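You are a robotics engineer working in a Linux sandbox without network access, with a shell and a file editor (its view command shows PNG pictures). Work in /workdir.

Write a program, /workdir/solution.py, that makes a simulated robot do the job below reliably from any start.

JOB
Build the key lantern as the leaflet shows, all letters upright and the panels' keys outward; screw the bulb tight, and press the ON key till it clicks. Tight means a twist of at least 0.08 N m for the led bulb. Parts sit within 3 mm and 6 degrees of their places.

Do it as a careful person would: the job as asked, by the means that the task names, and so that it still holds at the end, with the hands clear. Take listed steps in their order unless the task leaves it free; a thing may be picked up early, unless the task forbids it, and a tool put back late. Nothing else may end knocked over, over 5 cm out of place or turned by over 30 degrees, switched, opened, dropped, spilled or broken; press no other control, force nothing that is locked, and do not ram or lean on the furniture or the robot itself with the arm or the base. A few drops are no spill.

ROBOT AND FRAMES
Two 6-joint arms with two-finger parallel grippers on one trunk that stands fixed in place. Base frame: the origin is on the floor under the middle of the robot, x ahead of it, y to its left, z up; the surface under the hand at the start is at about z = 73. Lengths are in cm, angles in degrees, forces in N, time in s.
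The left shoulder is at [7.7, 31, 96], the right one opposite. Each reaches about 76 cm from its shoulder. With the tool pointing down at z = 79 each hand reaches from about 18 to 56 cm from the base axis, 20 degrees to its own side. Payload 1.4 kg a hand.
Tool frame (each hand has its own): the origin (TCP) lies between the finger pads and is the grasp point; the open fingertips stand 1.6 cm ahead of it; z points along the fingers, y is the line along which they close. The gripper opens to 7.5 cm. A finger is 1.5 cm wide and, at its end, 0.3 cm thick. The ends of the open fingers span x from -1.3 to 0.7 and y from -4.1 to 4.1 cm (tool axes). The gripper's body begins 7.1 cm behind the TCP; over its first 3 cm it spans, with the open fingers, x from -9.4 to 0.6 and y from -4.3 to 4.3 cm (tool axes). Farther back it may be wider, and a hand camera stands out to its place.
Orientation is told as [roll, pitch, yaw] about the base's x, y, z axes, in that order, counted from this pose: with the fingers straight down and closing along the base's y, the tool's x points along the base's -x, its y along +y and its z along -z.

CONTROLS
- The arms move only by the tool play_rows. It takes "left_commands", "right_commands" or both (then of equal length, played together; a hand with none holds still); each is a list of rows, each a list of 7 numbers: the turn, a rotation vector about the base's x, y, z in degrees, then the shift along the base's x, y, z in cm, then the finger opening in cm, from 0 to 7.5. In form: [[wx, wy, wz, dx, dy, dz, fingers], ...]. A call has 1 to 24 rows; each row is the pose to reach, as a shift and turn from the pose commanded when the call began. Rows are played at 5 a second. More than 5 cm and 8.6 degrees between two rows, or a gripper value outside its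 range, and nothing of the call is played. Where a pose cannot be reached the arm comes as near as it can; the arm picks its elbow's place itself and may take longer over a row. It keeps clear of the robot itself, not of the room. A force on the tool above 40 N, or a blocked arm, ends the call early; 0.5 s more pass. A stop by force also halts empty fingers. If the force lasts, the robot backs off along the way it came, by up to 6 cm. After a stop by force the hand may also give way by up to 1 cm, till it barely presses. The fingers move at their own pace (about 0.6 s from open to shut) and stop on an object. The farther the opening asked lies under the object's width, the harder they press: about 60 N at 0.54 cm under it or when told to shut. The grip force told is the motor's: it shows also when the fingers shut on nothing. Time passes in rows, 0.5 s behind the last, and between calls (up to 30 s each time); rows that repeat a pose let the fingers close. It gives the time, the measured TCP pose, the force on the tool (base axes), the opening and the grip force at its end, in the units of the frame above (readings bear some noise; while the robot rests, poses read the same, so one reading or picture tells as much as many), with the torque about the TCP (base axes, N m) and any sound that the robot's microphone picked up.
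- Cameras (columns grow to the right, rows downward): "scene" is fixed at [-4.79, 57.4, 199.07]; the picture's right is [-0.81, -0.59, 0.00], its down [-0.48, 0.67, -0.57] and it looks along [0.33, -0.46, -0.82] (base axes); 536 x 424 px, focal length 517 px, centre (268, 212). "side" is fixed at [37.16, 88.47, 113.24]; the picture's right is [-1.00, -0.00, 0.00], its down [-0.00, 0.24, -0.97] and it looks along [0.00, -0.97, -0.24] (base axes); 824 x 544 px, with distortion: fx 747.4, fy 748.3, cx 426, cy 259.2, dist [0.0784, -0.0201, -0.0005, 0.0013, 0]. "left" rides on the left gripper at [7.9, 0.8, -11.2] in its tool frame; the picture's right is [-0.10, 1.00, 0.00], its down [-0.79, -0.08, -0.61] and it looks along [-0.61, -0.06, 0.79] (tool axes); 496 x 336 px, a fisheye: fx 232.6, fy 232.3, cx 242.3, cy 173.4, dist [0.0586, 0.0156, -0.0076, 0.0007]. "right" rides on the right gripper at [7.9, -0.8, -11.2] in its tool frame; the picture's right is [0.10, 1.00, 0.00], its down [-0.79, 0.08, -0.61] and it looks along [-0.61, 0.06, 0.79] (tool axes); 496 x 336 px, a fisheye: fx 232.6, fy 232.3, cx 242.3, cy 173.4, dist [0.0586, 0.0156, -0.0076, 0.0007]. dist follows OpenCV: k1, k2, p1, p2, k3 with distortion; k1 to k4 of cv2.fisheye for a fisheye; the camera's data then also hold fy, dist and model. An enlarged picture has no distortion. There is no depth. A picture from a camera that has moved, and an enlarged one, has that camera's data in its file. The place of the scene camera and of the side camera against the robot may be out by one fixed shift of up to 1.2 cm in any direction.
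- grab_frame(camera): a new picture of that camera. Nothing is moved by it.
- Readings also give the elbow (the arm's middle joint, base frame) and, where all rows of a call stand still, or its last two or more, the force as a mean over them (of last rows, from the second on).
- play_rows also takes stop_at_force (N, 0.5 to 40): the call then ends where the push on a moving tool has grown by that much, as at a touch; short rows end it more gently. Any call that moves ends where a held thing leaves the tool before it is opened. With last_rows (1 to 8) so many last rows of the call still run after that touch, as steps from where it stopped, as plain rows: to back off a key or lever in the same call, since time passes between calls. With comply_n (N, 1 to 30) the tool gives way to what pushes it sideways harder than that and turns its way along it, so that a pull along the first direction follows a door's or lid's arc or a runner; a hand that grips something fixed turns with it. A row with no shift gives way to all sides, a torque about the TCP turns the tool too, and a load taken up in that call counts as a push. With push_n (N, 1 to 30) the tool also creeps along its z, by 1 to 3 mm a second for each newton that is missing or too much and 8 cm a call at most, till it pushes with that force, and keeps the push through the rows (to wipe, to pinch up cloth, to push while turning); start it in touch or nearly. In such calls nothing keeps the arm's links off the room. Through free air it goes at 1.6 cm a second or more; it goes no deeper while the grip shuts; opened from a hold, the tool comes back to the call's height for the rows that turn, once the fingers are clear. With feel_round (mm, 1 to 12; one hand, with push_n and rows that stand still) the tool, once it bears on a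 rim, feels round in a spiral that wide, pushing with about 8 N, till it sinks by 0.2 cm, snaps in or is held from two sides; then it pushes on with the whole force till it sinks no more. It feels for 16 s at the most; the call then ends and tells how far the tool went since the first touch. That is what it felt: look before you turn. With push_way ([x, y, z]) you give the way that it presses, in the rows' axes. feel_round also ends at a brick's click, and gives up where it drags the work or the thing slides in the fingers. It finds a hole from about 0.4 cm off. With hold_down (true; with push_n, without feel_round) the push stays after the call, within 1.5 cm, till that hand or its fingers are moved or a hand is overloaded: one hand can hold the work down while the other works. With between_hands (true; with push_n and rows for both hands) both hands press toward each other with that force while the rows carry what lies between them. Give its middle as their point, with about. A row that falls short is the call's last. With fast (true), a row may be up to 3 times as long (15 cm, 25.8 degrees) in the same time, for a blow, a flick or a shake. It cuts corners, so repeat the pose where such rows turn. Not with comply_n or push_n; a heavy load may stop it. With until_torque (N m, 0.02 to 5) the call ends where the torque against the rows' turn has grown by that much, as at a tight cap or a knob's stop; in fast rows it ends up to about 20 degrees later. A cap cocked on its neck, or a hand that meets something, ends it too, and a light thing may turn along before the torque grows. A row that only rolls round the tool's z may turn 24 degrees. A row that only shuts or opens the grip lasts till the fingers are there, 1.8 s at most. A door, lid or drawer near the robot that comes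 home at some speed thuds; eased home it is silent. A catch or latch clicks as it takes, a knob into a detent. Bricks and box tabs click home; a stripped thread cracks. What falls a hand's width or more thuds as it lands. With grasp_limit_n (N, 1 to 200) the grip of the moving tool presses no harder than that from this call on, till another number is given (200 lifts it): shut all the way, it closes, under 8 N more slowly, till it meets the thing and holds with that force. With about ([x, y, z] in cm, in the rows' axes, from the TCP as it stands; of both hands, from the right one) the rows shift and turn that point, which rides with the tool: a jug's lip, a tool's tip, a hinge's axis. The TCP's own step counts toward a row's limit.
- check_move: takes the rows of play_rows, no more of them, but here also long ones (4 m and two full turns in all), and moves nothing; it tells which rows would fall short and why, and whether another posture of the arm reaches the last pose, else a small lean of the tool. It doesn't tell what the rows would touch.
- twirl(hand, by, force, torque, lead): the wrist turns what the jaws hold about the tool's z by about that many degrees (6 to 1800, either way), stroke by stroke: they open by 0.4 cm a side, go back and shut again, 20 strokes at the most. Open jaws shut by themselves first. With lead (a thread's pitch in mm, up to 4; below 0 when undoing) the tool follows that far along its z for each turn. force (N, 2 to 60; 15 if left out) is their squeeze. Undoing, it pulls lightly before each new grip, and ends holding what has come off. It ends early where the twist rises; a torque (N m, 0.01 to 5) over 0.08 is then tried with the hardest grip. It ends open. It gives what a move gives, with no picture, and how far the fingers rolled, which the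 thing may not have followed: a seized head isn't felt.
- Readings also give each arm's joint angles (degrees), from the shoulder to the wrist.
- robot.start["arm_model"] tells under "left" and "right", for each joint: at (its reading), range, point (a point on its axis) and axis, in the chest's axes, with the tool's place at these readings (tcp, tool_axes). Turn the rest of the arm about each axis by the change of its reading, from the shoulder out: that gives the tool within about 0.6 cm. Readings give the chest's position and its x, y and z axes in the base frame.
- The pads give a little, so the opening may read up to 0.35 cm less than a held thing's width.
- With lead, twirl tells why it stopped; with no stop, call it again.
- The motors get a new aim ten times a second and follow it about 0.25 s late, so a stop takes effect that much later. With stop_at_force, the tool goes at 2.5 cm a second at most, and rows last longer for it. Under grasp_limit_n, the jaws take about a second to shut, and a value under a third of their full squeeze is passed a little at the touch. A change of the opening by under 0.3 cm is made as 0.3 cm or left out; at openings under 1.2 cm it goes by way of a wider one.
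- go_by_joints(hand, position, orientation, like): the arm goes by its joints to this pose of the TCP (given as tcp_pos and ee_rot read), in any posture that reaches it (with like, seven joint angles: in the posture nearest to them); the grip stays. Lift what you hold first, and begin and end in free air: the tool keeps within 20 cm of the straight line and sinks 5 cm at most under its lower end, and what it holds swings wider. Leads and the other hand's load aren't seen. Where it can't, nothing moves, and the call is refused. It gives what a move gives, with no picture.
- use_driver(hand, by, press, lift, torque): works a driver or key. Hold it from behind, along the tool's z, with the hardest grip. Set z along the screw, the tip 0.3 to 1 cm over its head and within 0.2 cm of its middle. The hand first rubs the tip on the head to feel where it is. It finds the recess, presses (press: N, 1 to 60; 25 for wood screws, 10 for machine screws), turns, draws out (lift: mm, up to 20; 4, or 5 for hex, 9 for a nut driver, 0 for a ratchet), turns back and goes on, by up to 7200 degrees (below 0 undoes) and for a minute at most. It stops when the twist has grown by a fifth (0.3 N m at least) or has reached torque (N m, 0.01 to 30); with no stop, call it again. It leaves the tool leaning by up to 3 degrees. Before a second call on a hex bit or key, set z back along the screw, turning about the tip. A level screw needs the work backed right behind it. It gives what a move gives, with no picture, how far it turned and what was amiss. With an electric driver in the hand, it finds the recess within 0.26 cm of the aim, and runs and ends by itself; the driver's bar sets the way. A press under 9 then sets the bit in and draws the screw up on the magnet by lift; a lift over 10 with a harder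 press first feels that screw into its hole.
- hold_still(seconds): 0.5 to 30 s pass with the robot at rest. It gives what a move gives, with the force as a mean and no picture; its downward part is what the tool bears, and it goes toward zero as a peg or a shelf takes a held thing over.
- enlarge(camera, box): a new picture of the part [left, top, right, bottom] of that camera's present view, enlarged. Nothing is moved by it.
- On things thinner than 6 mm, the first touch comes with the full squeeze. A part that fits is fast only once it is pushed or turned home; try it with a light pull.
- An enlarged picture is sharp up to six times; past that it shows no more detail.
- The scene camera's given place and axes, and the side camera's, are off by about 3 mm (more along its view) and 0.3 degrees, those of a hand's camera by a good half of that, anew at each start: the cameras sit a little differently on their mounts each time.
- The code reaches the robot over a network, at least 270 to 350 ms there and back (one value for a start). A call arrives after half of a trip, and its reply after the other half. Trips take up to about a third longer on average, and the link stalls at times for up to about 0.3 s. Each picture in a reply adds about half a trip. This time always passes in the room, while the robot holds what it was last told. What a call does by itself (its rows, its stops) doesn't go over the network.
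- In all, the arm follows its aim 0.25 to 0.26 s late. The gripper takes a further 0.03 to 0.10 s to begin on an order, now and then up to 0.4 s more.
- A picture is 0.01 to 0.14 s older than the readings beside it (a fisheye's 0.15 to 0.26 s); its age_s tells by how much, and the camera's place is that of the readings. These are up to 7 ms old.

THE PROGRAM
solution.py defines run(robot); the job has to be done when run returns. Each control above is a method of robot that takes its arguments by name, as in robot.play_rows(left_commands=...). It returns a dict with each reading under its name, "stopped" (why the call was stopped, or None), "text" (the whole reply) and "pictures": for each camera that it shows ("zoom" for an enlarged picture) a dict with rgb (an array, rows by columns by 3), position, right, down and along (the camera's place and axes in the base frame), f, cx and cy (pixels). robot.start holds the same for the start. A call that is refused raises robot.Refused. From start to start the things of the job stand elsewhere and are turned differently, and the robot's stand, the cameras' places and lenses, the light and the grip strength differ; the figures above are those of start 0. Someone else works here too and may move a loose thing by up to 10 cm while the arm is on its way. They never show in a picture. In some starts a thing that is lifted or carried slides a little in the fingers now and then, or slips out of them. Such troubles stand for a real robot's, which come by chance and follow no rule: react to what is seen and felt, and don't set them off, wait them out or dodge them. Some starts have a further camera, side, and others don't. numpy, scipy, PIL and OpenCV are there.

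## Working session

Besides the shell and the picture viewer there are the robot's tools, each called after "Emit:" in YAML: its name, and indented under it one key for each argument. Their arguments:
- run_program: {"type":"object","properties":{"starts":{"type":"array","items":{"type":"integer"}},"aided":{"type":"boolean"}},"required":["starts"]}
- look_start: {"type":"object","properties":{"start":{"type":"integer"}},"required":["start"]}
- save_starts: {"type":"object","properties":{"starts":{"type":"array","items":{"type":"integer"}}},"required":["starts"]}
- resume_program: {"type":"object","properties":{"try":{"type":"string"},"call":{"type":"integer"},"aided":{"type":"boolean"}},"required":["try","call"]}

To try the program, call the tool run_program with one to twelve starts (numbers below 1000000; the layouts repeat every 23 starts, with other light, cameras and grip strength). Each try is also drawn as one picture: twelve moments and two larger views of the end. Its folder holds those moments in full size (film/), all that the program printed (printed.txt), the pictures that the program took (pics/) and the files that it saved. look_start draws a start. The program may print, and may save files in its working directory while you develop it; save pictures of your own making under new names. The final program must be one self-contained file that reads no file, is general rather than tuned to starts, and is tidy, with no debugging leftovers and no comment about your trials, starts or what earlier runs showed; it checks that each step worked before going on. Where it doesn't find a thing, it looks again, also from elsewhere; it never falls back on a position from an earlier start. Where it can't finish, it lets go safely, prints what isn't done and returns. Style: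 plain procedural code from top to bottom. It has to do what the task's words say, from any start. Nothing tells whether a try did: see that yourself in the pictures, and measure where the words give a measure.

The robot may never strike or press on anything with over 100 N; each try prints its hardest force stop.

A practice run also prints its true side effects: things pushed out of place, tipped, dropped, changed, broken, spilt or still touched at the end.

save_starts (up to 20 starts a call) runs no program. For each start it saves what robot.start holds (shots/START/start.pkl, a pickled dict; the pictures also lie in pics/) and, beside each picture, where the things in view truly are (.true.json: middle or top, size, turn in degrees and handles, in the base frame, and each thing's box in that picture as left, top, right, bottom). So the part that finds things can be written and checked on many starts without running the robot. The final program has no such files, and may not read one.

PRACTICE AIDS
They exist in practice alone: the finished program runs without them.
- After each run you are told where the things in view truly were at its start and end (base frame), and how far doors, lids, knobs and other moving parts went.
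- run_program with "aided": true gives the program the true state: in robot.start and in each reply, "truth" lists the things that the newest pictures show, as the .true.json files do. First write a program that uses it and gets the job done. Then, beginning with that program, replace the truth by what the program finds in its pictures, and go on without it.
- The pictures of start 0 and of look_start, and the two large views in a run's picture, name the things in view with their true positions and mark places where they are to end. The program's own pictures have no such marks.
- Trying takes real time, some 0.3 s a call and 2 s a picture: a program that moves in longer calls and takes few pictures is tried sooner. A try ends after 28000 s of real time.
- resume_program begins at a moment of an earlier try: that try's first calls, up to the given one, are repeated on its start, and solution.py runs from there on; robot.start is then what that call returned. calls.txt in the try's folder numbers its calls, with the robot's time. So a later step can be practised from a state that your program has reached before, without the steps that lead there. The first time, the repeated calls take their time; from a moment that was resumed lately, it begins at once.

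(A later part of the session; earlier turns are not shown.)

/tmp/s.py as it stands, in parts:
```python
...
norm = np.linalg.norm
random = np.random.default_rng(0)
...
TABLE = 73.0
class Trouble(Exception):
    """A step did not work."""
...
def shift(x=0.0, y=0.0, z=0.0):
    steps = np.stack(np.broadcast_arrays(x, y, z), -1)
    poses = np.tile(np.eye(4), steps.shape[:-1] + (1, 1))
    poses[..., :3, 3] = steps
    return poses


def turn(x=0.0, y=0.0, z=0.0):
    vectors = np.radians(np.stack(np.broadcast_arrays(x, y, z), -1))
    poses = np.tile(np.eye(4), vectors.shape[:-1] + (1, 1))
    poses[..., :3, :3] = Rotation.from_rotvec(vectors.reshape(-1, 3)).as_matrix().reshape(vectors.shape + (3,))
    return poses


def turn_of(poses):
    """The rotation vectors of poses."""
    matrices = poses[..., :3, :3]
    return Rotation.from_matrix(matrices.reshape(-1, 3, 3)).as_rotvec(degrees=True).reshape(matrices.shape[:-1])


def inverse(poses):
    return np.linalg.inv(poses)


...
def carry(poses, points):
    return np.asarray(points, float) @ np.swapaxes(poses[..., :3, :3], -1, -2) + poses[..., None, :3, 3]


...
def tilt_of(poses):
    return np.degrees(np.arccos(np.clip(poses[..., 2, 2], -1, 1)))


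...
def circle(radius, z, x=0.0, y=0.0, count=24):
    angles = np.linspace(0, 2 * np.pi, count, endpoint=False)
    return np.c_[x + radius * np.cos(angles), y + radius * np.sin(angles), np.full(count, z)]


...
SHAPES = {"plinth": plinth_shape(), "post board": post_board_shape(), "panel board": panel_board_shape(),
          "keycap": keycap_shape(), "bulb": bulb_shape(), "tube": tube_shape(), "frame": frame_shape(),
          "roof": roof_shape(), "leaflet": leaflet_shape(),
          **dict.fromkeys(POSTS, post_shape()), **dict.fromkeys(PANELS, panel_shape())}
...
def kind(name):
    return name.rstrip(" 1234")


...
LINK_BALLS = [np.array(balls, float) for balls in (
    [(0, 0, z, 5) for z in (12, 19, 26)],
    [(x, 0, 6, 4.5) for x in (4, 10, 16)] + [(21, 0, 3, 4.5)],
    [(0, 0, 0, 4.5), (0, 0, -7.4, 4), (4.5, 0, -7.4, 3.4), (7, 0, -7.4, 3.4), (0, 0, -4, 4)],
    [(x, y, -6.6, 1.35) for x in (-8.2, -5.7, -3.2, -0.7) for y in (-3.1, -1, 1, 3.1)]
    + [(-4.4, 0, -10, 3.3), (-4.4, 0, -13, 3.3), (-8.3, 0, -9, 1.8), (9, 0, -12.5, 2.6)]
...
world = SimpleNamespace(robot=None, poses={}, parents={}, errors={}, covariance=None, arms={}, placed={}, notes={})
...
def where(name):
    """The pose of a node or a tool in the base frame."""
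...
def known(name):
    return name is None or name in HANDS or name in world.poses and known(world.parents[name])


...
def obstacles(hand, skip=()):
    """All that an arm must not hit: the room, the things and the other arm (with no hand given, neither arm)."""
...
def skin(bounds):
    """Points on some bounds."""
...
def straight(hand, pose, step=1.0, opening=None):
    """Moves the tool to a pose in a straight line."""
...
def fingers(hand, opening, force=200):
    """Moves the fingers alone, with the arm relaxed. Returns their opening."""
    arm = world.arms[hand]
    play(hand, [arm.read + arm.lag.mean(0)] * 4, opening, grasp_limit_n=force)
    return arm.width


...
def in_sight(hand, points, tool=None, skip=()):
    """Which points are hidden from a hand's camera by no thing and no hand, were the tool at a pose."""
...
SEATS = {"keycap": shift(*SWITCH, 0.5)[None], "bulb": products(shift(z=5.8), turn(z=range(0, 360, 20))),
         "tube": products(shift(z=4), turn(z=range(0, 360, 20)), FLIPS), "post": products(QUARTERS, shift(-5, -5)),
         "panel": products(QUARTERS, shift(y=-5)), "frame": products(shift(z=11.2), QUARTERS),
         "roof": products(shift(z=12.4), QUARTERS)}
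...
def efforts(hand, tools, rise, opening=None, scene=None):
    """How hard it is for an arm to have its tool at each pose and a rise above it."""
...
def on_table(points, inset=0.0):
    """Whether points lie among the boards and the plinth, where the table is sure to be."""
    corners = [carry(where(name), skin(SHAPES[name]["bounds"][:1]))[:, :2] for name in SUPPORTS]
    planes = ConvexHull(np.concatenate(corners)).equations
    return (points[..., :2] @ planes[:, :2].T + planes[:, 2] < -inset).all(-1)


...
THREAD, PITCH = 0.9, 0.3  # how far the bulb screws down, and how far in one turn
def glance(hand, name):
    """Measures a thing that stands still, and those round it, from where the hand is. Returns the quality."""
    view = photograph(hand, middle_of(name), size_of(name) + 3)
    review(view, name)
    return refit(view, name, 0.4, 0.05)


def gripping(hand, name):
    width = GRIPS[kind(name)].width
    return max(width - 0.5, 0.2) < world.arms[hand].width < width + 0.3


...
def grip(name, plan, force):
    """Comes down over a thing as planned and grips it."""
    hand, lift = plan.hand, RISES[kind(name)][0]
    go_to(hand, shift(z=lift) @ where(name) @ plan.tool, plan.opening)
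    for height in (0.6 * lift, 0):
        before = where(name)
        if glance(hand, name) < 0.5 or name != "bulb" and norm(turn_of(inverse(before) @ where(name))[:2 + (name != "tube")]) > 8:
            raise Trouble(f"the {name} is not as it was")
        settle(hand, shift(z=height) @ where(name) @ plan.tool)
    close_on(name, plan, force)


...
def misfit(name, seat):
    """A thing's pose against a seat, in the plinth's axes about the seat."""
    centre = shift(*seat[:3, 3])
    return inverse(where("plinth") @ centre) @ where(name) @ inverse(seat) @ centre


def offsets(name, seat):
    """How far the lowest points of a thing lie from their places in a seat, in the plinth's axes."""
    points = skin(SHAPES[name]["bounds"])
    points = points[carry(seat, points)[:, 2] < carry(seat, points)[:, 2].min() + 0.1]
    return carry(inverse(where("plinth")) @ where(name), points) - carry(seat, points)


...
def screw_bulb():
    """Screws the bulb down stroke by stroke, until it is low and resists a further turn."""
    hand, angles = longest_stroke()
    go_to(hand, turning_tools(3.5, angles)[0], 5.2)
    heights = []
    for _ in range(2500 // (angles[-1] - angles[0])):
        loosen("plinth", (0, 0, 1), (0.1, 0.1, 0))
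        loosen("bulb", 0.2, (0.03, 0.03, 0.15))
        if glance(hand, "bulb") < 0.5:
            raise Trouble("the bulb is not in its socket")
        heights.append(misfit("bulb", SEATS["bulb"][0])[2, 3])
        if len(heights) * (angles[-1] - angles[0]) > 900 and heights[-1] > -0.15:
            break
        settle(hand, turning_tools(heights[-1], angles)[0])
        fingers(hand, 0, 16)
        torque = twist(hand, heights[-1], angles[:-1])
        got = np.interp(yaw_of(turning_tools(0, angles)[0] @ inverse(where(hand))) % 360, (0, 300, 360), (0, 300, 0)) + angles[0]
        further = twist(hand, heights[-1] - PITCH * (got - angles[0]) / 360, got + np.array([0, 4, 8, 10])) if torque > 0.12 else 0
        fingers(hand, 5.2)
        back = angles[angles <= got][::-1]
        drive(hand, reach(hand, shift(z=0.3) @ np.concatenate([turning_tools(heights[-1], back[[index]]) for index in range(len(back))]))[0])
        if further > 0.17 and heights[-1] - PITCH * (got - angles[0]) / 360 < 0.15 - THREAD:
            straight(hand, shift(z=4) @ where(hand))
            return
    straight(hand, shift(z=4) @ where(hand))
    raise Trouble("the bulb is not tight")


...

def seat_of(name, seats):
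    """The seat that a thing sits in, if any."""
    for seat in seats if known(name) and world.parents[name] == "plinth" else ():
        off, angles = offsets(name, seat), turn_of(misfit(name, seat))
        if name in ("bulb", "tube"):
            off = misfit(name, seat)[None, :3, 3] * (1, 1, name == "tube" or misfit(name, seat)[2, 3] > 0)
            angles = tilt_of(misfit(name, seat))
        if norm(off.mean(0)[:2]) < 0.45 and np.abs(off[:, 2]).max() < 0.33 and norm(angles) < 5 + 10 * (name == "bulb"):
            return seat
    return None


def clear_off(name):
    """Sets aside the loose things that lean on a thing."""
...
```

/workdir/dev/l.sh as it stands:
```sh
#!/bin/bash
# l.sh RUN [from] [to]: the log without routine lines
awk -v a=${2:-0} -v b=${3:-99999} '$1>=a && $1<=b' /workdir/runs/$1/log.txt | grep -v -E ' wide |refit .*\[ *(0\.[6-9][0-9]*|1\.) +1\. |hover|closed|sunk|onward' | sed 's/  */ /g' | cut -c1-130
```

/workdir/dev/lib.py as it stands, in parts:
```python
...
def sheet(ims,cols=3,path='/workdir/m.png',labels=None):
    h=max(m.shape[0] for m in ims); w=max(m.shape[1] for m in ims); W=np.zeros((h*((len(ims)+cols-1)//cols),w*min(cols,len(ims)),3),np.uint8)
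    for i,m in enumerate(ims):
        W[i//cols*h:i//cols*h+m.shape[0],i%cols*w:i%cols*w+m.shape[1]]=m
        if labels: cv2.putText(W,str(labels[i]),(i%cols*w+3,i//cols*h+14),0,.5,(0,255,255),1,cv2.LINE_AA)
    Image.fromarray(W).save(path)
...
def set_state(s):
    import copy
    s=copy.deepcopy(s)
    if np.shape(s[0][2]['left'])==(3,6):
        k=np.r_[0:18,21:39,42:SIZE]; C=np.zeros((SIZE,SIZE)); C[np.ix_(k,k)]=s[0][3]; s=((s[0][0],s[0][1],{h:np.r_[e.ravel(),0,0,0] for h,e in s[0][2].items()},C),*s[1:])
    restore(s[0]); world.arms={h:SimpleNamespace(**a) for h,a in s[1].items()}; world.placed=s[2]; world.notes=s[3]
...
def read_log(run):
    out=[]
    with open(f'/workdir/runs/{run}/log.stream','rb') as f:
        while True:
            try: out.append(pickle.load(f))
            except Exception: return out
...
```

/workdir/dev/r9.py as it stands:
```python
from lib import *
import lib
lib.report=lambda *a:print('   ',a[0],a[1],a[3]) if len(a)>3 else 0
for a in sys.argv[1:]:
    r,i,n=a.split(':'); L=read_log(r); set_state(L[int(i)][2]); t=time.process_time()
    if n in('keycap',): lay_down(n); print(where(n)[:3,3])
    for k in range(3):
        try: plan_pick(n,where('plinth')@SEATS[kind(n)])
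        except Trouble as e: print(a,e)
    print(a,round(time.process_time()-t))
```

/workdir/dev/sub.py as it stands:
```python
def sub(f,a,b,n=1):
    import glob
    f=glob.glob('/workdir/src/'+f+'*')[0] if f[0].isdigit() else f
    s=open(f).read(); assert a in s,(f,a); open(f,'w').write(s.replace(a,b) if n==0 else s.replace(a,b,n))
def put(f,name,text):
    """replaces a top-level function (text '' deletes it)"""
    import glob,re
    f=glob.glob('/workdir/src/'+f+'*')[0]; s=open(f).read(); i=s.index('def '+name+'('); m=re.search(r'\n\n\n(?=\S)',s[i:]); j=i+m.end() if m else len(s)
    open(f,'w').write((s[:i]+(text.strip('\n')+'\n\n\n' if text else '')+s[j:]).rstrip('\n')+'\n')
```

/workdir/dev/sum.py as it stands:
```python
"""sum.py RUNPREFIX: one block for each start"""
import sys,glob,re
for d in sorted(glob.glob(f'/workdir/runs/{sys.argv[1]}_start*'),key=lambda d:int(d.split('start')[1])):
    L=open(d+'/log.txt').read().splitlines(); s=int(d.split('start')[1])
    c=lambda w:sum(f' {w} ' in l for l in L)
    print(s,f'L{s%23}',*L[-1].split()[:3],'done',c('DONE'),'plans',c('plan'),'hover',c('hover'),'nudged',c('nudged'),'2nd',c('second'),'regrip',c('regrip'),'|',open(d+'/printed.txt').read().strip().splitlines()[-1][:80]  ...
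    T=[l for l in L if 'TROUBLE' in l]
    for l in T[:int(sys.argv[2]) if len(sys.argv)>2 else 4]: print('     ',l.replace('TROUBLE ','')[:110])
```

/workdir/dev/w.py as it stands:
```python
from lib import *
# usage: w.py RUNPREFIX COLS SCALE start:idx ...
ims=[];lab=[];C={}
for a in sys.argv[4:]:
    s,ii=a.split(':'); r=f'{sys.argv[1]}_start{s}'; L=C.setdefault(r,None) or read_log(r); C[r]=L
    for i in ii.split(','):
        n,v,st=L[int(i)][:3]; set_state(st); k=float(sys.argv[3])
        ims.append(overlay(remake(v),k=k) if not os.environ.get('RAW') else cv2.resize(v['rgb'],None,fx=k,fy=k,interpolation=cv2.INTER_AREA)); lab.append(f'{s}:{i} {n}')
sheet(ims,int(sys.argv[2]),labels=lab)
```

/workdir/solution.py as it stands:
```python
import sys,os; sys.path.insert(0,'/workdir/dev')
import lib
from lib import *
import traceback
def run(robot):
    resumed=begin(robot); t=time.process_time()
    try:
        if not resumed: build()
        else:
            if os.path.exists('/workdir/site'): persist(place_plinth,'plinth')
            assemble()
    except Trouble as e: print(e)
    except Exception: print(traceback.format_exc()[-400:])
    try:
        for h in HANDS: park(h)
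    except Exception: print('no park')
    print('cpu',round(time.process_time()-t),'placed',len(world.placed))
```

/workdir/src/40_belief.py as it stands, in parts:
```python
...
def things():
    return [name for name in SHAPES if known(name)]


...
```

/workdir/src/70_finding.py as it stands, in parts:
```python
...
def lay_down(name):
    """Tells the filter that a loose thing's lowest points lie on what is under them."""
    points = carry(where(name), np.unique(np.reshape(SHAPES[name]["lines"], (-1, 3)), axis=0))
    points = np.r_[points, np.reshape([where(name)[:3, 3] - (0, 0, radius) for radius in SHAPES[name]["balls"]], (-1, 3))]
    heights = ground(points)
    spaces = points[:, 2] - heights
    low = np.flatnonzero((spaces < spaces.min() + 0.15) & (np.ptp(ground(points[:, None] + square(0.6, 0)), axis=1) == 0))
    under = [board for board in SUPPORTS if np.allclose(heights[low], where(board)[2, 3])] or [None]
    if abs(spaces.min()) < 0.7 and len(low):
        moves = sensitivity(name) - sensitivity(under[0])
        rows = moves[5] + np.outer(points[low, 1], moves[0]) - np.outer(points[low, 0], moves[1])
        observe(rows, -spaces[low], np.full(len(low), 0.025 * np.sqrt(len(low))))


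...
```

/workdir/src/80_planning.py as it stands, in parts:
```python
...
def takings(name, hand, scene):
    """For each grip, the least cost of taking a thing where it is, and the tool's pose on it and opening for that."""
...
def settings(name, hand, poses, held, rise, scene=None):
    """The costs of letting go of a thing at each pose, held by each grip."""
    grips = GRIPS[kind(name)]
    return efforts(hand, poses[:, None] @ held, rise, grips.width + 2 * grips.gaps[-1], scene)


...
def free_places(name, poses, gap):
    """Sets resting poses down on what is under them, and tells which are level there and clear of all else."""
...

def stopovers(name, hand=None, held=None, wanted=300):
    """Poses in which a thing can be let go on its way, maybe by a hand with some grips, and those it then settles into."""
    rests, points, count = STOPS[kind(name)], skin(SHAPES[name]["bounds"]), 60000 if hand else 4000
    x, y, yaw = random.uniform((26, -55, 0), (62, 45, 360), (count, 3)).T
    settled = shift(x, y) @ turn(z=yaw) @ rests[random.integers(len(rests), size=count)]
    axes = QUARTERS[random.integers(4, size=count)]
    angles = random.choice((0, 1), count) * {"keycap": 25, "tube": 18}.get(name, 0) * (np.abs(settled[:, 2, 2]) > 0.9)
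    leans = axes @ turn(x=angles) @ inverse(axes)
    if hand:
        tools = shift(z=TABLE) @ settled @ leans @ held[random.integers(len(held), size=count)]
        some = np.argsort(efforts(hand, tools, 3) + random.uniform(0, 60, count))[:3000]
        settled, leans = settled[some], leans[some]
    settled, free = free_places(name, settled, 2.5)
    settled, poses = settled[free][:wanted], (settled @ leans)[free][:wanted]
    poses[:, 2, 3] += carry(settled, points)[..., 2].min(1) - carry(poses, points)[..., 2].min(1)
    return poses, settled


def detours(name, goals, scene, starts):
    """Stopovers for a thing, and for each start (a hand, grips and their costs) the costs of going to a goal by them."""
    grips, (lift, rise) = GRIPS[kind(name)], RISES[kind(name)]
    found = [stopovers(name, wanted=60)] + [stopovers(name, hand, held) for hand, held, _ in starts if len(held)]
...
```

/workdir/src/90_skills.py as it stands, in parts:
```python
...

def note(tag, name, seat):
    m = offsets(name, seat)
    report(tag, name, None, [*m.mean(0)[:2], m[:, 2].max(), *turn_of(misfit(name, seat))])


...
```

View /workdir/m.png

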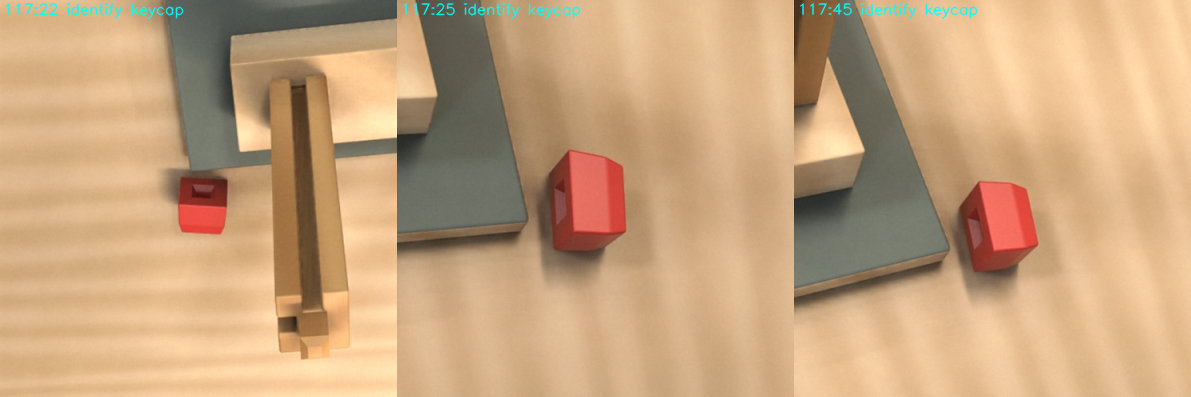

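```bash
cd /workdir/dev; cat > /tmp/e.py <<'E'
from sub import *
sub('70','if abs(spaces.min()) < 0.7 and len(low):','if -2 < spaces.min() < 0.7 and len(low):')
sub('80','''        some = np.argsort(efforts(hand, tools, 3) + random.uniform(0, 60, count))[:3000]
''','''        grazing = (carry(tools, LINK_BALLS[3][:, :3])[..., 2] - LINK_BALLS[3][:, 3]).min(1) < TABLE + 0.5
        crowded = ~on_table(settled[:, :3, 3], 2)
        some = np.argsort(efforts(hand, tools, 3) + random.uniform(0, 60, count) + 1000 * (grazing | crowded))[:4000]
''')
sub('90','''        before = where(name)
        if glance(hand, name) < 0.5 or name''','''        before, shown = where(name), in_sight(hand, carry(where(name), skin(SHAPES[name]["bounds"])), skip=[name]).mean() > 0.4
        if glance(hand, name) < 0.5 and shown or name''')
sub('90','''        if glance(hand, "bulb") < 0.5:
            raise Trouble("the bulb is not in its socket")
        heights.append(misfit("bulb", SEATS["bulb"][0])[2, 3])
''','''        if glance(hand, "bulb") < 0.5 or seat_of("bulb", SEATS["bulb"]) is None:
            raise Trouble("the bulb is not in its socket")
        heights.append(misfit("bulb", SEATS["bulb"][0])[2, 3])
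''')
sub('90','''        fingers(hand, 0, 16)
        torque''','''        fingers(hand, 0, 16)
        if not gripping(hand, "bulb"):
            break
        torque''')
sub('90','''    straight(hand, shift(z=4) @ where(hand))
    raise Trouble("the bulb is not tight")''','''    fingers(hand, 5.2)
    straight(hand, shift(z=4) @ where(hand))
    raise Trouble("the bulb is not tight")''')
put('95','seat_of','')
sub('90','''def note(tag''','''def seat_of(name, seats):
    """The seat that a thing sits in, if any."""
    for seat in seats if known(name) and world.parents[name] == "plinth" else ():
        off, angles = offsets(name, seat), turn_of(misfit(name, seat))
        if name in ("bulb", "tube"):
            off, angles = misfit(name, seat)[None, :3, 3], tilt_of(misfit(name, seat))
            off[:, 2] -= np.clip(off[:, 2], -THREAD * (name == "bulb"), 0)
        if norm(off.mean(0)[:2]) < 0.45 and np.abs(off[:, 2]).max() < 0.33 and norm(angles) < 5 + 10 * (name == "bulb"):
            return seat
    return None


def note(tag''')
E
PYTHONPATH=. python3 /tmp/e.py; python3 r9.py 033_start143:119:tube 032_start117:44:keycap 032_start123:62:bulb 032_start120:125:tube; python3 build.py /tmp/s.py
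```

```text
033_start143:119:tube no way to bring the tube to its place
    plan tube ('left', 168, 85, 35)
    plan tube ('left', 162, 85, 35)
033_start143:119:tube 3
[ 57.91 -41.01  73.85]
    plan keycap ('right', 186, 31, 11)
    plan keycap ('right', 185, 31, 11)
    plan keycap ('right', 222, 31, 11)
032_start117:44:keycap 2
    plan bulb ('left', 134, 11, 3)
    plan bulb ('left', 292, 51, 16)
    plan bulb ('left', 119, 18, 15)
032_start123:62:bulb 2
    plan tube ('left', 179, 102, 36)
    plan tube ('left', 390, 39, 36)
    plan tube ('left', 186, 102, 36)
032_start120:125:tube 3
undefined set() lines 2093 long 12
```

```bash
cd /workdir/dev; cat > top2.py <<'E'
from lib import *
import lib
lib.report=lambda *a:None
def top(extra=(),k=6):
    im=np.full((100*k//1*0+60*k,130*k,3),230,np.uint8); px=lambda p:np.int32(np.c_[(60-p[:,1])*k,(80-p[:,0])*k])
    g=np.stack(np.meshgrid(np.arange(20,80,.5),np.arange(-70,60,.5),[73]),-1).reshape(-1,3); 
    for u in px(g[on_table(g,0)]): cv2.circle(im,tuple(map(int,u)),2,(255,255,200),-1)
    for n in things():
        for b in SHAPES[n]['bounds']: cv2.polylines(im,[cv2.convexHull(px(carry(where(n),skin([b]))))],True,(0,0,0),1)
    for P,c in extra:
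        for u in px(P): cv2.circle(im,tuple(map(int,u)),2,c,-1)
    return im
if __name__=='__main__':
  ims=[]
  for a in sys.argv[1:]:
    r,i,n=a.split(':'); L=read_log(r); set_state(L[int(i)][2]); scene=obstacles(None,[n]); held=GRIPS[kind(n)].poses; ex=[]
    for h in HANDS:
        c,t,o=takings(n,h,scene); ok=np.flatnonzero(np.isfinite(c)); print(h,len(ok))
        if len(ok):
            ok=ok[np.argsort(c[ok])[:60]]; p,s=stopovers(n,h,held[ok]); e=settings(n,h,p,held[ok],5,scene).min(1); print(len(p),np.isfinite(e).sum(),np.sort(e)[:5])
            ex+=[(p[:,:3,3],(255,0,0)),(p[np.isfinite(e),:3,3],(0,160,0))]
    ims.append(top(ex))
  sheet(ims,2)
E
python3 top2.py 033_start143:119:tube 032_start117:45:keycap 032_start123:62:bulb 032_start120:125:tube
```

```text
left 4
239 3 [ 6.81 27.56 27.58   inf   inf]
right 0
left 0
right 0
left 14
50 1 [44.88   inf   inf   inf   inf]
right 0
left 2
252 1 [33.26   inf   inf   inf   inf]
right 0
```

View /workdir/m.png

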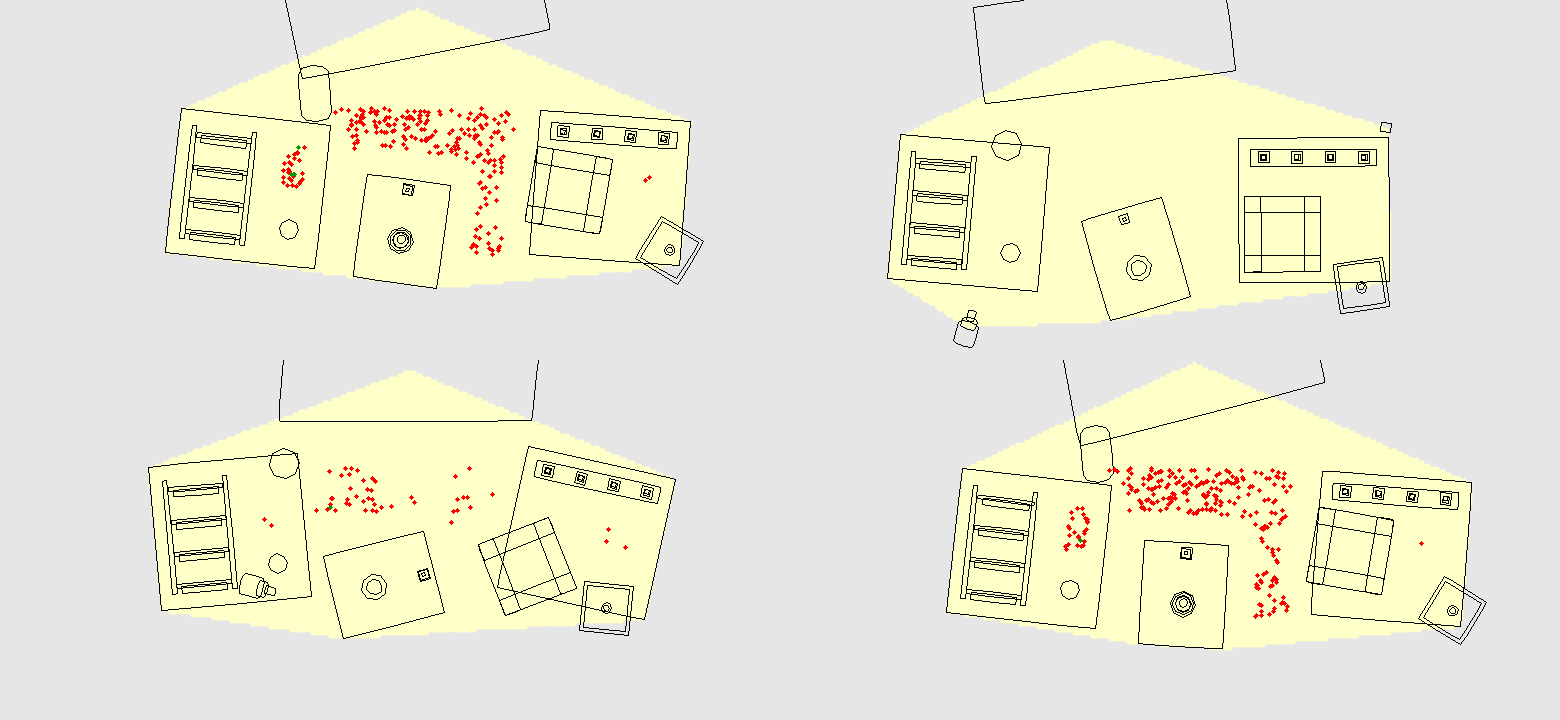

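```bash
cd /workdir/dev; cat > /tmp/e.py <<'E'
from sub import *
put('80','stopovers','''
def stopovers(name, hand=None, held=None, wanted=300):
    """Poses in which a thing can be let go on its way, maybe by a hand with some grips, and those it then settles into."""
    rests, points, count = STOPS[kind(name)], skin(SHAPES[name]["bounds"]), 60000 if hand else 4000
    x, y, yaw = random.uniform((26, -55, 0), (62, 45, 360), (count, 3)).T
    if hand:
        x, y = np.resize(stopovers(name, wanted=None)[1][:, :2, 3], (count, 2)).T + random.normal(size=(2, count))
    settled = shift(x, y) @ turn(z=yaw) @ rests[random.integers(len(rests), size=count)]
    axes = QUARTERS[random.integers(4, size=count)]
    angles = random.choice((0, 1), count) * {"keycap": 25, "tube": 18}.get(name, 0) * (np.abs(settled[:, 2, 2]) > 0.9)
    leans = axes @ turn(x=angles) @ inverse(axes)
    if hand:
        tools = shift(z=TABLE) @ settled @ leans @ held[random.integers(len(held), size=count)]
        grazing = (carry(tools, LINK_BALLS[3][:, :3])[..., 2] - LINK_BALLS[3][:, 3]).min(1) < TABLE
        some = np.argsort(efforts(hand, tools, 3) + random.uniform(0, 60, count) + 1000 * grazing)[:2000]
        settled, leans = settled[some], leans[some]
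    settled, free = free_places(name, settled, 1.5)
    settled, poses = settled[free][:wanted], (settled @ leans)[free][:wanted]
    poses[:, 2, 3] += carry(settled, points)[..., 2].min(1) - carry(poses, points)[..., 2].min(1)
    return poses, settled
''')
E
PYTHONPATH=. python3 /tmp/e.py; python3 top2.py 033_start143:119:tube 032_start123:62:bulb 032_start120:125:tube;  python3 r9.py 033_start143:119:tube 032_start117:44:keycap 032_start123:62:bulb 032_start120:125:tube
```

```text
left 4
300 10 [ 5.67  6.23  8.07 33.9  35.35]
right 0
left 14
300 49 [10.51 13.87 14.13 14.54 17.67]
right 0
left 2
300 20 [26.49 28.31 28.8  29.17 33.77]
right 0
    plan tube ('left', 94, 22, 42)
    plan tube ('left', 86, 22, 42)
    plan tube ('left', 117, 22, 42)
033_start143:119:tube 3
[ 57.91 -41.01  73.85]
    plan keycap ('right', 192, 31, 11)
    plan keycap ('right', 191, 31, 11)
    plan keycap ('right', 185, 31, 11)
032_start117:44:keycap 3
    plan bulb ('left', 120, 11, 3)
    plan bulb ('left', 137, 17, 14)
    plan bulb ('left', 139, 18, 15)
032_start123:62:bulb 2
    plan tube ('left', 127, 39, 36)
    plan tube ('left', 161, 39, 36)
    plan tube ('left', 144, 39, 36)
032_start120:125:tube 3
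```

Emit:
run_program:
  starts: [141,142,143,144,145,146,147,148]
  aided: true

```text
start 141: the program ran to its end; ended at 1134 s after 603 calls; force stops 0; side effects: none; picture: runs/035_start141/film.png
truly, at the start (base frame, cm): lantern plinth middle [48.5, -8.3, 75.7], turned 17.0 degrees; frosted tube middle [46.5, 11.3, 77.9], turned -24.0 degrees; corner post middle [56.1, -35.9, 81.1], turned 84.0 degrees; corner post middle [55.5, -41.5, 81.1], turned -6.0 degrees; corner post middle [54.9, -47.0, 81.1], turned 84.0 degrees; corner post middle [54.3, -52.6, 81.1], turned 174.0 degrees; cream key panel middle [37.6, 21.9, 79.4], turned -91.0 degrees; red key panel middle [43.0, 21.9, 79.4], turned -91.0 degrees; cream key panel middle [53.8, 21.7, 79.4], turned -91.0 degrees; red key panel middle [48.4, 21.8, 79.4], turned -91.0 degrees; top frame middle [42.0, -32.3, 74.5], turned 45.0 degrees; lantern roof middle [35.1, -53.0, 75.5], turned 9.0 degrees; led bulb middle [56.1, 36.9, 74.4], turned -99.0 degrees; red keycap middle [57.5, -32.5, 74.6], turned -23.0 degrees; post board middle [46.5, -43.3, 74.5], turned -96.0 degrees; panel board middle [46.3, 16.8, 74.9], turned -91.0 degrees
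truly, at the end (base frame, cm): lantern plinth middle [39.1, -5.0, 75.7], turned 79.0 degrees; frosted tube middle [37.6, -4.8, 80.2], turned -25.0 degrees; corner post middle [41.5, -10.6, 81.3], turned 79.0 degrees; corner post middle [31.7, -8.7, 81.3], turned -11.0 degrees; corner post middle [43.4, -0.7, 81.3], turned 169.0 degrees; corner post middle [33.5, 1.1, 81.4], turned -101.0 degrees; cream key panel middle [42.9, -5.8, 81.7], turned 79.0 degrees; red key panel middle [36.5, -10.1, 81.7], turned -11.0 degrees; cream key panel middle [32.1, -3.7, 81.7], turned -101.0 degrees; red key panel middle [38.5, 0.7, 81.7], turned 169.0 degrees; top frame middle [37.5, -4.7, 88.0], turned 169.0 degrees; lantern roof middle [37.6, -4.7, 89.6], turned 79.0 degrees; led bulb middle [37.5, -4.7, 79.9], turned 99.0 degrees; red keycap middle [45.9, -6.3, 77.4], turned 80.0 degrees; post board middle [46.5, -43.3, 74.5], turned -96.0 degrees
cpu 93 placed 13

start 142: the program ran to its end; ended at 1401 s after 696 calls; force stops 0; side effects: lantern panel2 is still touched; picture: runs/035_start142/film.png
truly, at the start (base frame, cm): lantern plinth middle [49.7, 2.5, 75.7], turned -128.0 degrees; frosted tube middle [55.3, 23.6, 77.9], turned -146.0 degrees; corner post middle [53.5, -20.6, 81.1], turned 90.0 degrees; corner post middle [53.5, -26.2, 81.1], turned 0.0 degrees; corner post middle [53.5, -31.8, 81.1], turned 90.0 degrees; corner post middle [53.5, -37.4, 81.1], turned 180.0 degrees; cream key panel middle [36.0, 33.0, 79.4], turned -90.0 degrees; red key panel middle [41.4, 33.0, 79.4], turned -90.0 degrees; cream key panel middle [52.2, 33.0, 79.4], turned -90.0 degrees; red key panel middle [46.8, 33.0, 79.4], turned -90.0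 degrees; top frame middle [33.7, -18.7, 74.3], turned -20.0 degrees; lantern roof middle [31.0, -39.4, 75.3], turned 52.0 degrees; led bulb middle [30.7, 42.0, 74.4], turned 127.0 degrees; red keycap middle [57.2, -42.5, 74.0], turned -65.0 degrees; post board middle [44.8, -29.0, 74.5], turned -90.0 degrees; panel board middle [44.8, 28.0, 74.9], turned -90.0 degrees
truly, at the end (base frame, cm): lantern plinth middle [36.5, 2.5, 75.7], turned 1.0 degrees; frosted tube middle [36.4, 4.0, 80.2], turned 8.0 degrees; corner post middle [41.4, 9.1, 81.3], turned -179.0 degrees; corner post middle [31.5, -1.0, 81.3], turned 1.0 degrees; corner post middle [41.5, -0.9, 81.4], turned 92.0 degrees; corner post middle [31.3, 9.0, 81.3], turned -89.0 degrees; cream key panel middle [36.5, -1.5, 81.7], turned 1.0 degrees; red key panel middle [42.0, 4.1, 81.7], turned 91.0 degrees; cream key panel middle [20.1, 48.5, 95.6], turned -129.0 degrees; red key panel middle [30.9, 4.0, 81.7], turned -89.0 degrees; top frame middle [33.7, -18.7, 74.3], turned -20.0 degrees; lantern roof middle [31.0, -39.4, 75.3], turned 52.0 degrees; led bulb middle [36.5, 4.1, 79.9], turned -63.0 degrees; red keycap middle [36.6, -4.4, 77.4], turned 4.0 degrees; panel board middle [44.7, 28.0, 74.9], turned -90.0 degrees; post board middle [44.8, -29.0, 74.5], turned -90.0 degrees
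cannot find the plinth
cpu 101 placed 10

start 143: the program ran to its end; ended at 730 s after 369 calls; force stops 0; side effects: none; picture: runs/035_start143/film.png
truly, at the start (base frame, cm): lantern plinth middle [52.7, -10.7, 75.7], turned -149.0 degrees; frosted tube middle [64.3, 7.4, 77.2], turned 39.0 degrees; corner post middle [58.1, -34.0, 81.1], turned 86.0 degrees; corner post middle [57.6, -39.6, 81.1], turned -4.0 degrees; corner post middle [57.2, -45.2, 81.1], turned 86.0 degrees; corner post middle [56.8, -50.8, 81.1], turned 176.0 degrees; cream key panel middle [40.3, 24.4, 79.4], turned -96.0 degrees; red key panel middle [45.7, 23.8, 79.4], turned -96.0 degrees; cream key panel middle [56.4, 22.6, 79.4], turned -96.0 degrees; red key panel middle [51.1, 23.2, 79.4], turned -96.0 degrees; top frame middle [48.3, -34.9, 74.5], turned -100.0 degrees; lantern roof middle [38.3, -52.0, 75.5], turned -32.0 degrees; led bulb middle [35.6, 5.2, 74.4], turned -68.0 degrees; red keycap middle [50.1, -52.0, 74.6], turned 7.0 degrees; post board middle [48.7, -41.7, 74.5], turned -94.0 degrees; panel board middle [48.5, 18.4, 74.9], turned -96.0 degrees
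truly, at the end (base frame, cm): lantern plinth middle [41.6, -6.1, 75.7], turned -90.0 degrees; frosted tube middle [58.4, -27.8, 75.5], turned 80.0 degrees; corner post middle [58.1, -34.0, 81.1], turned 86.0 degrees; corner post middle [57.6, -39.6, 81.1], turned -4.0 degrees; corner post middle [57.2, -45.2, 81.1], turned 86.0 degrees; corner post middle [56.8, -50.8, 81.1], turned 176.0 degrees; cream key panel middle [40.3, 24.3, 79.4], turned -96.0 degrees; red key panel middle [45.7, 23.7, 79.4], turned -96.0 degrees; cream key panel middle [56.4, 22.6, 79.4], turned -96.0 degrees; red key panel middle [51.1, 23.2, 79.4], turned -96.0 degrees; top frame middle [48.3, -34.9, 74.5], turned -100.0 degrees; lantern roof middle [38.3, -52.0, 75.5], turned -32.0 degrees; led bulb middle [43.2, -6.1, 79.9], turned -125.0 degrees; red keycap middle [34.7, -6.2, 77.4], turned -90.0 degrees; post board middle [48.7, -41.7, 74.5], turned -94.0 degrees
no way to bring the tube to its place
cpu 83 placed 2

start 144: the program ran to its end; ended at 1696 s after 889 calls; force stops 0; side effects: none; picture: runs/035_start144/film.png
truly, at the start (base frame, cm): lantern plinth middle [49.2, -10.3, 75.7], turned -41.0 degrees; frosted tube middle [59.4, 4.7, 75.4], turned 0.0 degrees; corner post middle [62.4, -34.9, 81.1], turned 79.0 degrees; corner post middle [61.3, -40.3, 81.1], turned -11.0 degrees; corner post middle [60.3, -45.8, 81.1], turned 79.0 degrees; corner post middle [59.2, -51.3, 81.1], turned 169.0 degrees; cream key panel middle [42.7, 27.2, 79.4], turned -89.0 degrees; red key panel middle [48.1, 27.3, 79.4], turned -89.0 degrees; cream key panel middle [58.9, 27.5, 79.4], turned -89.0 degrees; red key panel middle [53.5, 27.4, 79.4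], turned -89.0 degrees; top frame middle [49.3, -35.5, 74.5], turned -101.0 degrees; lantern roof middle [43.9, -47.7, 75.5], turned -101.0 degrees; led bulb middle [48.7, 6.6, 74.4], turned -35.0 degrees; red keycap middle [50.0, -50.5, 74.6], turned 168.0 degrees; post board middle [52.3, -41.4, 74.5], turned -101.0 degrees; panel board middle [51.5, 22.4, 74.9], turned -89.0 degrees
truly, at the end (base frame, cm): lantern plinth middle [43.4, -6.3, 75.7], turned 88.0 degrees; frosted tube middle [41.8, -6.3, 80.2], turned 114.0 degrees; corner post middle [46.6, -11.4, 81.4], turned 88.0 degrees; corner post middle [36.6, -11.1, 81.4], turned -2.0 degrees; corner post middle [47.0, -1.4, 81.3], turned 178.0 degrees; corner post middle [37.0, -1.0, 81.3], turned -92.0 degrees; cream key panel middle [47.3, -6.5, 81.7], turned 88.0 degrees; red key panel middle [42.0, -0.7, 81.7], turned 178.0 degrees; cream key panel middle [36.3, -6.0, 81.7], turned -92.0 degrees; red key panel middle [41.5, -11.7, 81.7], turned -2.0 degrees; top frame middle [41.8, -6.2, 88.0], turned -2.0 degrees; lantern roof middle [41.8, -6.2, 89.6], turned -92.0 degrees; led bulb middle [41.8, -6.2, 79.9], turned -170.0 degrees; red keycap middle [50.3, -6.6, 77.4], turned 87.0 degrees; post board middle [52.3, -41.5, 74.5], turned -101.0 degrees
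cpu 155 placed 13

start 145: the program ran to its end; ended at 1257 s after 675 calls; force stops 1, the hardest at 40 N; side effects: none; picture: runs/035_start145/film.png
truly, at the start (base frame, cm): lantern plinth middle [48.8, -5.9, 75.7], turned -76.0 degrees; frosted tube middle [47.6, 17.8, 77.9], turned -85.0 degrees; corner post middle [54.3, -23.7, 81.1], turned 85.0 degrees; corner post middle [53.8, -29.3, 81.1], turned -5.0 degrees; corner post middle [53.3, -34.8, 81.1], turned 85.0 degrees; corner post middle [52.8, -40.4, 81.1], turned 175.0 degrees; cream key panel middle [39.3, 36.6, 79.4], turned -100.0 degrees; red key panel middle [44.6, 35.7, 79.4], turned -100.0 degrees; cream key panel middle [55.3, 33.8, 79.4], turned -100.0 degrees; red key panel middle [50.0, 34.8, 79.4], turned -100.0 degrees; top frame middle [41.4, -28.8, 74.5], turned 88.0 degrees; lantern roof middle [37.1, -42.1, 75.5], turned -35.0 degrees; led bulb middle [60.1, 16.7, 74.4], turned -86.0 degrees; red keycap middle [58.4, -22.4, 74.2], turned -54.0 degrees; panel board middle [47.1, 30.2, 74.9], turned -100.0 degrees; post board middle [44.9, -31.3, 74.5], turned -95.0 degrees
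truly, at the end (base frame, cm): lantern plinth middle [37.7, -4.5, 75.7], turned -7.0 degrees; frosted tube middle [37.9, -2.9, 80.2], turned -109.0 degrees; corner post middle [43.4, 1.5, 81.4], turned 173.0 degrees; corner post middle [32.3, -7.3, 81.4], turned -7.0 degrees; corner post middle [42.2, -8.5, 81.3], turned 83.0 degrees; corner post middle [33.5, 2.7, 81.3], turned -97.0 degrees; cream key panel middle [38.5, 2.6, 81.7], turned 173.0 degrees; red key panel middle [43.3, -3.5, 81.7], turned 83.0 degrees; cream key panel middle [37.2, -8.4, 81.7], turned -7.0 degrees; red key panel middle [32.4, -2.2, 81.7], turned -97.0 degrees; top frame middle [37.9, -2.9, 88.0], turned 83.0 degrees; lantern roof middle [37.8, -2.9, 89.6], turned 83.0 degrees; led bulb middle [37.9, -2.9, 79.9], turned 17.0 degrees; red keycap middle [36.8, -11.3, 77.4], turned -10.0 degrees; panel board middle [47.1, 30.2, 74.9], turned -100.0 degrees; post board middle [44.9, -31.4, 74.5], turned -95.0 degrees
cpu 118 placed 13

start 146: the program ran to its end; ended at 1336 s after 699 calls; force stops 0; side effects: none; picture: runs/035_start146/film.png
truly, at the start (base frame, cm): lantern plinth middle [48.3, -6.5, 75.7], turned 145.0 degrees; frosted tube middle [62.4, 12.7, 77.9], turned 115.0 degrees; corner post middle [61.3, -31.2, 81.1], turned 78.0 degrees; corner post middle [60.1, -36.7, 81.1], turned -12.0 degrees; corner post middle [58.9, -42.2, 81.1], turned 78.0 degrees; corner post middle [57.7, -47.6, 81.1], turned 168.0 degrees; cream key panel middle [41.9, 25.8, 79.4], turned -84.0 degrees; red key panel middle [47.2, 26.4, 79.4], turned -84.0 degrees; cream key panel middle [58.0, 27.4, 79.4], turned -84.0 degrees; red key panel middle [52.6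, 26.9, 79.4], turned -84.0 degrees; top frame middle [45.5, -27.8, 74.5], turned 21.0 degrees; lantern roof middle [38.6, -41.2, 75.5], turned 174.0 degrees; led bulb middle [41.8, 16.9, 75.3], turned -147.0 degrees; red keycap middle [46.6, -44.6, 74.6], turned -135.0 degrees; panel board middle [51.1, 21.7, 74.9], turned -84.0 degrees; post board middle [51.0, -37.6, 74.5], turned -102.0 degrees
truly, at the end (base frame, cm): lantern plinth middle [42.0, -1.6, 75.7], turned 88.0 degrees; frosted tube middle [40.5, -1.6, 80.2], turned 86.0 degrees; corner post middle [45.6, 3.3, 81.4], turned 178.0 degrees; corner post middle [35.2, -6.3, 81.4], turned -2.0 degrees; corner post middle [45.3, -6.7, 81.4], turned 88.0 degrees; corner post middle [35.6, 3.7, 81.4], turned -92.0 degrees; cream key panel middle [45.9, -1.7, 81.7], turned 88.0 degrees; red key panel middle [40.6, 4.0, 81.7], turned 178.0 degrees; cream key panel middle [34.9, -1.3, 81.7], turned -92.0 degrees; red key panel middle [40.2, -7.0, 81.7], turned -2.0 degrees; top frame middle [40.4, -1.5, 88.0], turned 88.0 degrees; lantern roof middle [40.5, -1.5, 89.6], turned 178.0 degrees; led bulb middle [40.4, -1.5, 79.9], turned -117.0 degrees; red keycap middle [48.9, -1.8, 77.4], turned 88.0 degrees; post board middle [51.0, -37.6, 74.5], turned -102.0 degrees
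cpu 113 placed 13

start 147: the program ran to its end; ended at 1132 s after 615 calls; force stops 0; side effects: none; picture: runs/035_start147/film.png
truly, at the start (base frame, cm): lantern plinth middle [41.3, -20.2, 75.7], turned -66.0 degrees; frosted tube middle [51.2, -0.1, 77.9], turned 77.0 degrees; corner post middle [47.9, -38.1, 81.1], turned 90.0 degrees; corner post middle [47.9, -43.7, 81.1], turned 0.0 degrees; corner post middle [47.9, -49.3, 81.1], turned 90.0 degrees; corner post middle [47.9, -54.9, 81.1], turned -180.0 degrees; cream key panel middle [32.0, 14.9, 79.4], turned -94.0 degrees; red key panel middle [37.4, 14.5, 79.4], turned -94.0 degrees; cream key panel middle [48.1, 13.8, 79.4], turned -94.0 degrees; red key panel middle [42.8, 14.1, 79.4], turned -94.0 degrees; top frame middle [36.1, -39.0, 74.5], turned -177.0 degrees; lantern roof middle [27.3, -57.6, 75.5], turned -146.0 degrees; led bulb middle [43.8, 1.4, 75.3], turned -47.0 degrees; red keycap middle [43.9, -48.8, 74.6], turned 3.0 degrees; panel board middle [40.4, 9.3, 74.9], turned -94.0 degrees; post board middle [39.2, -46.5, 74.5], turned -90.0 degrees
truly, at the end (base frame, cm): lantern plinth middle [35.1, -13.0, 75.7], turned 72.0 degrees; frosted tube middle [33.6, -12.4, 80.2], turned 54.0 degrees; corner post middle [27.3, -15.7, 81.3], turned -18.0 degrees; corner post middle [36.8, -18.8, 81.3], turned 73.0 degrees; corner post middle [30.4, -6.2, 81.3], turned -108.0 degrees; corner post middle [39.9, -9.2, 81.4], turned 162.0 degrees; cream key panel middle [28.4, -10.7, 81.7], turned -108.0 degrees; red key panel middle [35.2, -7.2, 81.7], turned 163.0 degrees; cream key panel middle [38.9, -14.1, 81.7], turned 72.0 degrees; red key panel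 middle [31.9, -17.7, 81.7], turned -18.0 degrees; top frame middle [33.6, -12.4, 88.0], turned -108.0 degrees; lantern roof middle [33.6, -12.4, 89.6], turned -108.0 degrees; led bulb middle [33.6, -12.5, 79.9], turned 113.0 degrees; red keycap middle [41.7, -15.1, 77.4], turned 73.0 degrees; post board middle [39.2, -46.5, 74.5], turned -90.0 degrees
cpu 90 placed 13

start 148: the program ran to its end; ended at 1168 s after 656 calls; force stops 0; side effects: none; picture: runs/035_start148/film.png
truly, at the start (base frame, cm): lantern plinth middle [46.1, -9.2, 75.7], turned -33.0 degrees; frosted tube middle [52.9, 15.2, 77.9], turned -97.0 degrees; corner post middle [60.9, -31.4, 81.1], turned 87.0 degrees; corner post middle [60.6, -37.0, 81.1], turned -3.0 degrees; corner post middle [60.3, -42.5, 81.1], turned 87.0 degrees; corner post middle [60.0, -48.1, 81.1], turned 177.0 degrees; cream key panel middle [42.4, 26.3, 79.4], turned -97.0 degrees; red key panel middle [47.7, 25.6, 79.4], turned -97.0 degrees; cream key panel middle [58.4, 24.2, 79.4], turned -97.0 degrees; red key panel middle [53.1, 24.9, 79.4], turned -97.0 degrees; top frame middle [40.5, -32.4, 74.5], turned -176.0 degrees; lantern roof middle [46.1, -52.2, 75.4], turned 129.0 degrees; led bulb middle [38.8, 13.7, 75.3], turned -140.0 degrees; red keycap middle [55.6, -43.7, 74.6], turned -7.0 degrees; post board middle [51.8, -39.3, 74.5], turned -93.0 degrees; panel board middle [50.4, 20.2, 74.9], turned -97.0 degrees
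truly, at the end (base frame, cm): lantern plinth middle [40.9, -2.5, 75.7], turned 73.0 degrees; frosted tube middle [39.4, -2.0, 80.2], turned -115.0 degrees; corner post middle [42.7, -8.2, 81.3], turned 73.0 degrees; corner post middle [33.1, -5.4, 81.3], turned -16.0 degrees; corner post middle [45.6, 1.4, 81.3], turned 163.0 degrees; corner post middle [36.0, 4.2, 81.3], turned -107.0 degrees; cream key panel middle [34.1, -0.4, 81.7], turned -107.0 degrees; red key panel middle [37.8, -7.3, 81.7], turned -17.0 degrees; cream key panel middle [44.7, -3.5, 81.7], turned 73.0 degrees; red key panel middle [41.0, 3.3, 81.7], turned 163.0 degrees; top frame middle [39.4, -2.0, 88.0], turned -107.0 degrees; lantern roof middle [39.4, -2.0, 89.5], turned -106.0 degrees; led bulb middle [39.4, -2.0, 79.9], turned -179.0 degrees; red keycap middle [47.5, -4.4, 77.4], turned 75.0 degrees; post board middle [51.8, -39.3, 74.5], turned -93.0 degrees
cpu 82 placed 13
```

```bash
cd /workdir; python3 dev/sum.py 035 6
```

```text
141 L3 359 c602 t=1128 done 14 plans 15 hover 15 nudged 2 2nd 8 regrip 1 | cpu 93 placed 13
142 L4 389 c695 t=1396 done 11 plans 13 hover 13 nudged 6 2nd 9 regrip 0 | cpu 101 placed 10
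       39 c68 t=133 plinth the plinth is not as it was
      325 c523 t=1013 panel 4 the plinth is not as it was
      356 c622 t=1228 panel 4 the right arm was stopped: stopped in row 10 (right hand): the arm was blocked; the co
      389 c695 t=1396 panel 4 cannot find the plinth
143 L5 179 c367 t=722 done 3 plans 6 hover 2 nudged 0 2nd 1 regrip 0 | cpu 83 placed 2
      120 c224 t=422 bulb the bulb is not tight
      138 c281 t=539 tube the left hand finds no place for the tube
      150 c313 t=600 tube the left hand finds no place for the tube
      157 c332 t=642 tube the tube is not as it was
      170 c355 t=693 tube no way to bring the tube to its place
      173 c359 t=702 tube no way to bring the tube to its place
144 L6 588 c888 t=1690 done 14 plans 14 hover 30 nudged 36 2nd 17 regrip 2 | cpu 155 placed 13
      447 c697 t=1318 panel 3 the panel 3 does not go into its place
145 L7 378 c674 t=1252 done 14 plans 19 hover 14 nudged 4 2nd 6 regrip 1 | cpu 118 placed 13
       50 c96 t=179 keycap the right arm cannot reach
      330 c587 t=1094 frame the fingers missed the frame
      335 c597 t=1110 frame the right arm was stopped: stopped in row 6 (right hand): the force on the tool passed i
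      357 c636 t=1178 roof the roof is not as it was
146 L8 415 c698 t=1330 done 14 plans 16 hover 19 nudged 7 2nd 9 regrip 1 | cpu 113 placed 13
       72 c142 t=263 bulb the left arm cannot reach
       92 c178 t=329 bulb the left arm cannot reach
147 L9 376 c614 t=1128 done 14 plans 14 hover 16 nudged 8 2nd 7 regrip 1 | cpu 90 placed 13
148 L10 343 c655 t=1162 done 14 plans 14 hover 13 nudged 2 2nd 6 regrip 0 | cpu 82 placed 13
      114 c264 t=489 bulb the bulb is not tight
```

```bash
cd /workdir; dev/l.sh 035_start142 314 362; cd dev; python3 w.py 035 4 0.65 142:321,322,324,326,327,328,329,330 2>&1 | tail -3
```

```text
314 c507 t=978 plan panel 4 ('left', 15, 9, 25)
321 c520 t=1007 doubt panel 4 [ 0.03 0.02 -1. ]
322 c522 t=1010 swings panel 4 [ 0. -inf 0. -inf -inf]
323 c522 t=1010 second panel 4 [ 0. 0. 0. 0. -0. 0.]
324 c522 t=1010 doubt panel 4 [ 0.03 0.02 -1. ]
325 c523 t=1013 TROUBLE panel 4 the plinth is not as it was
326 c527 t=1020 identify plinth [ 0. -inf 0.]
327 c530 t=1026 identify plinth [0. -inf 0.03]
356 c622 t=1228 TROUBLE panel 4 the right arm was stopped: stopped in row 10 (right hand): the arm was blocked; the commanded pose
    return {**v,'image':cv2.GaussianBlur(8*np.sqrt(v['rgb'].astype(np.float32)+4),(0,0),1.0),'maps':{}}
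           ^^^^^^^^^^^^^^^^^^^^^^^^^^^^^^^^^^^^^^^^^^^^^^^^^^^^^^^^^^^^^^^^^^^^^^^^^^^^^^^^^^^^^^^^^^^^
TypeError: 'NoneType' object is not a mapping
```

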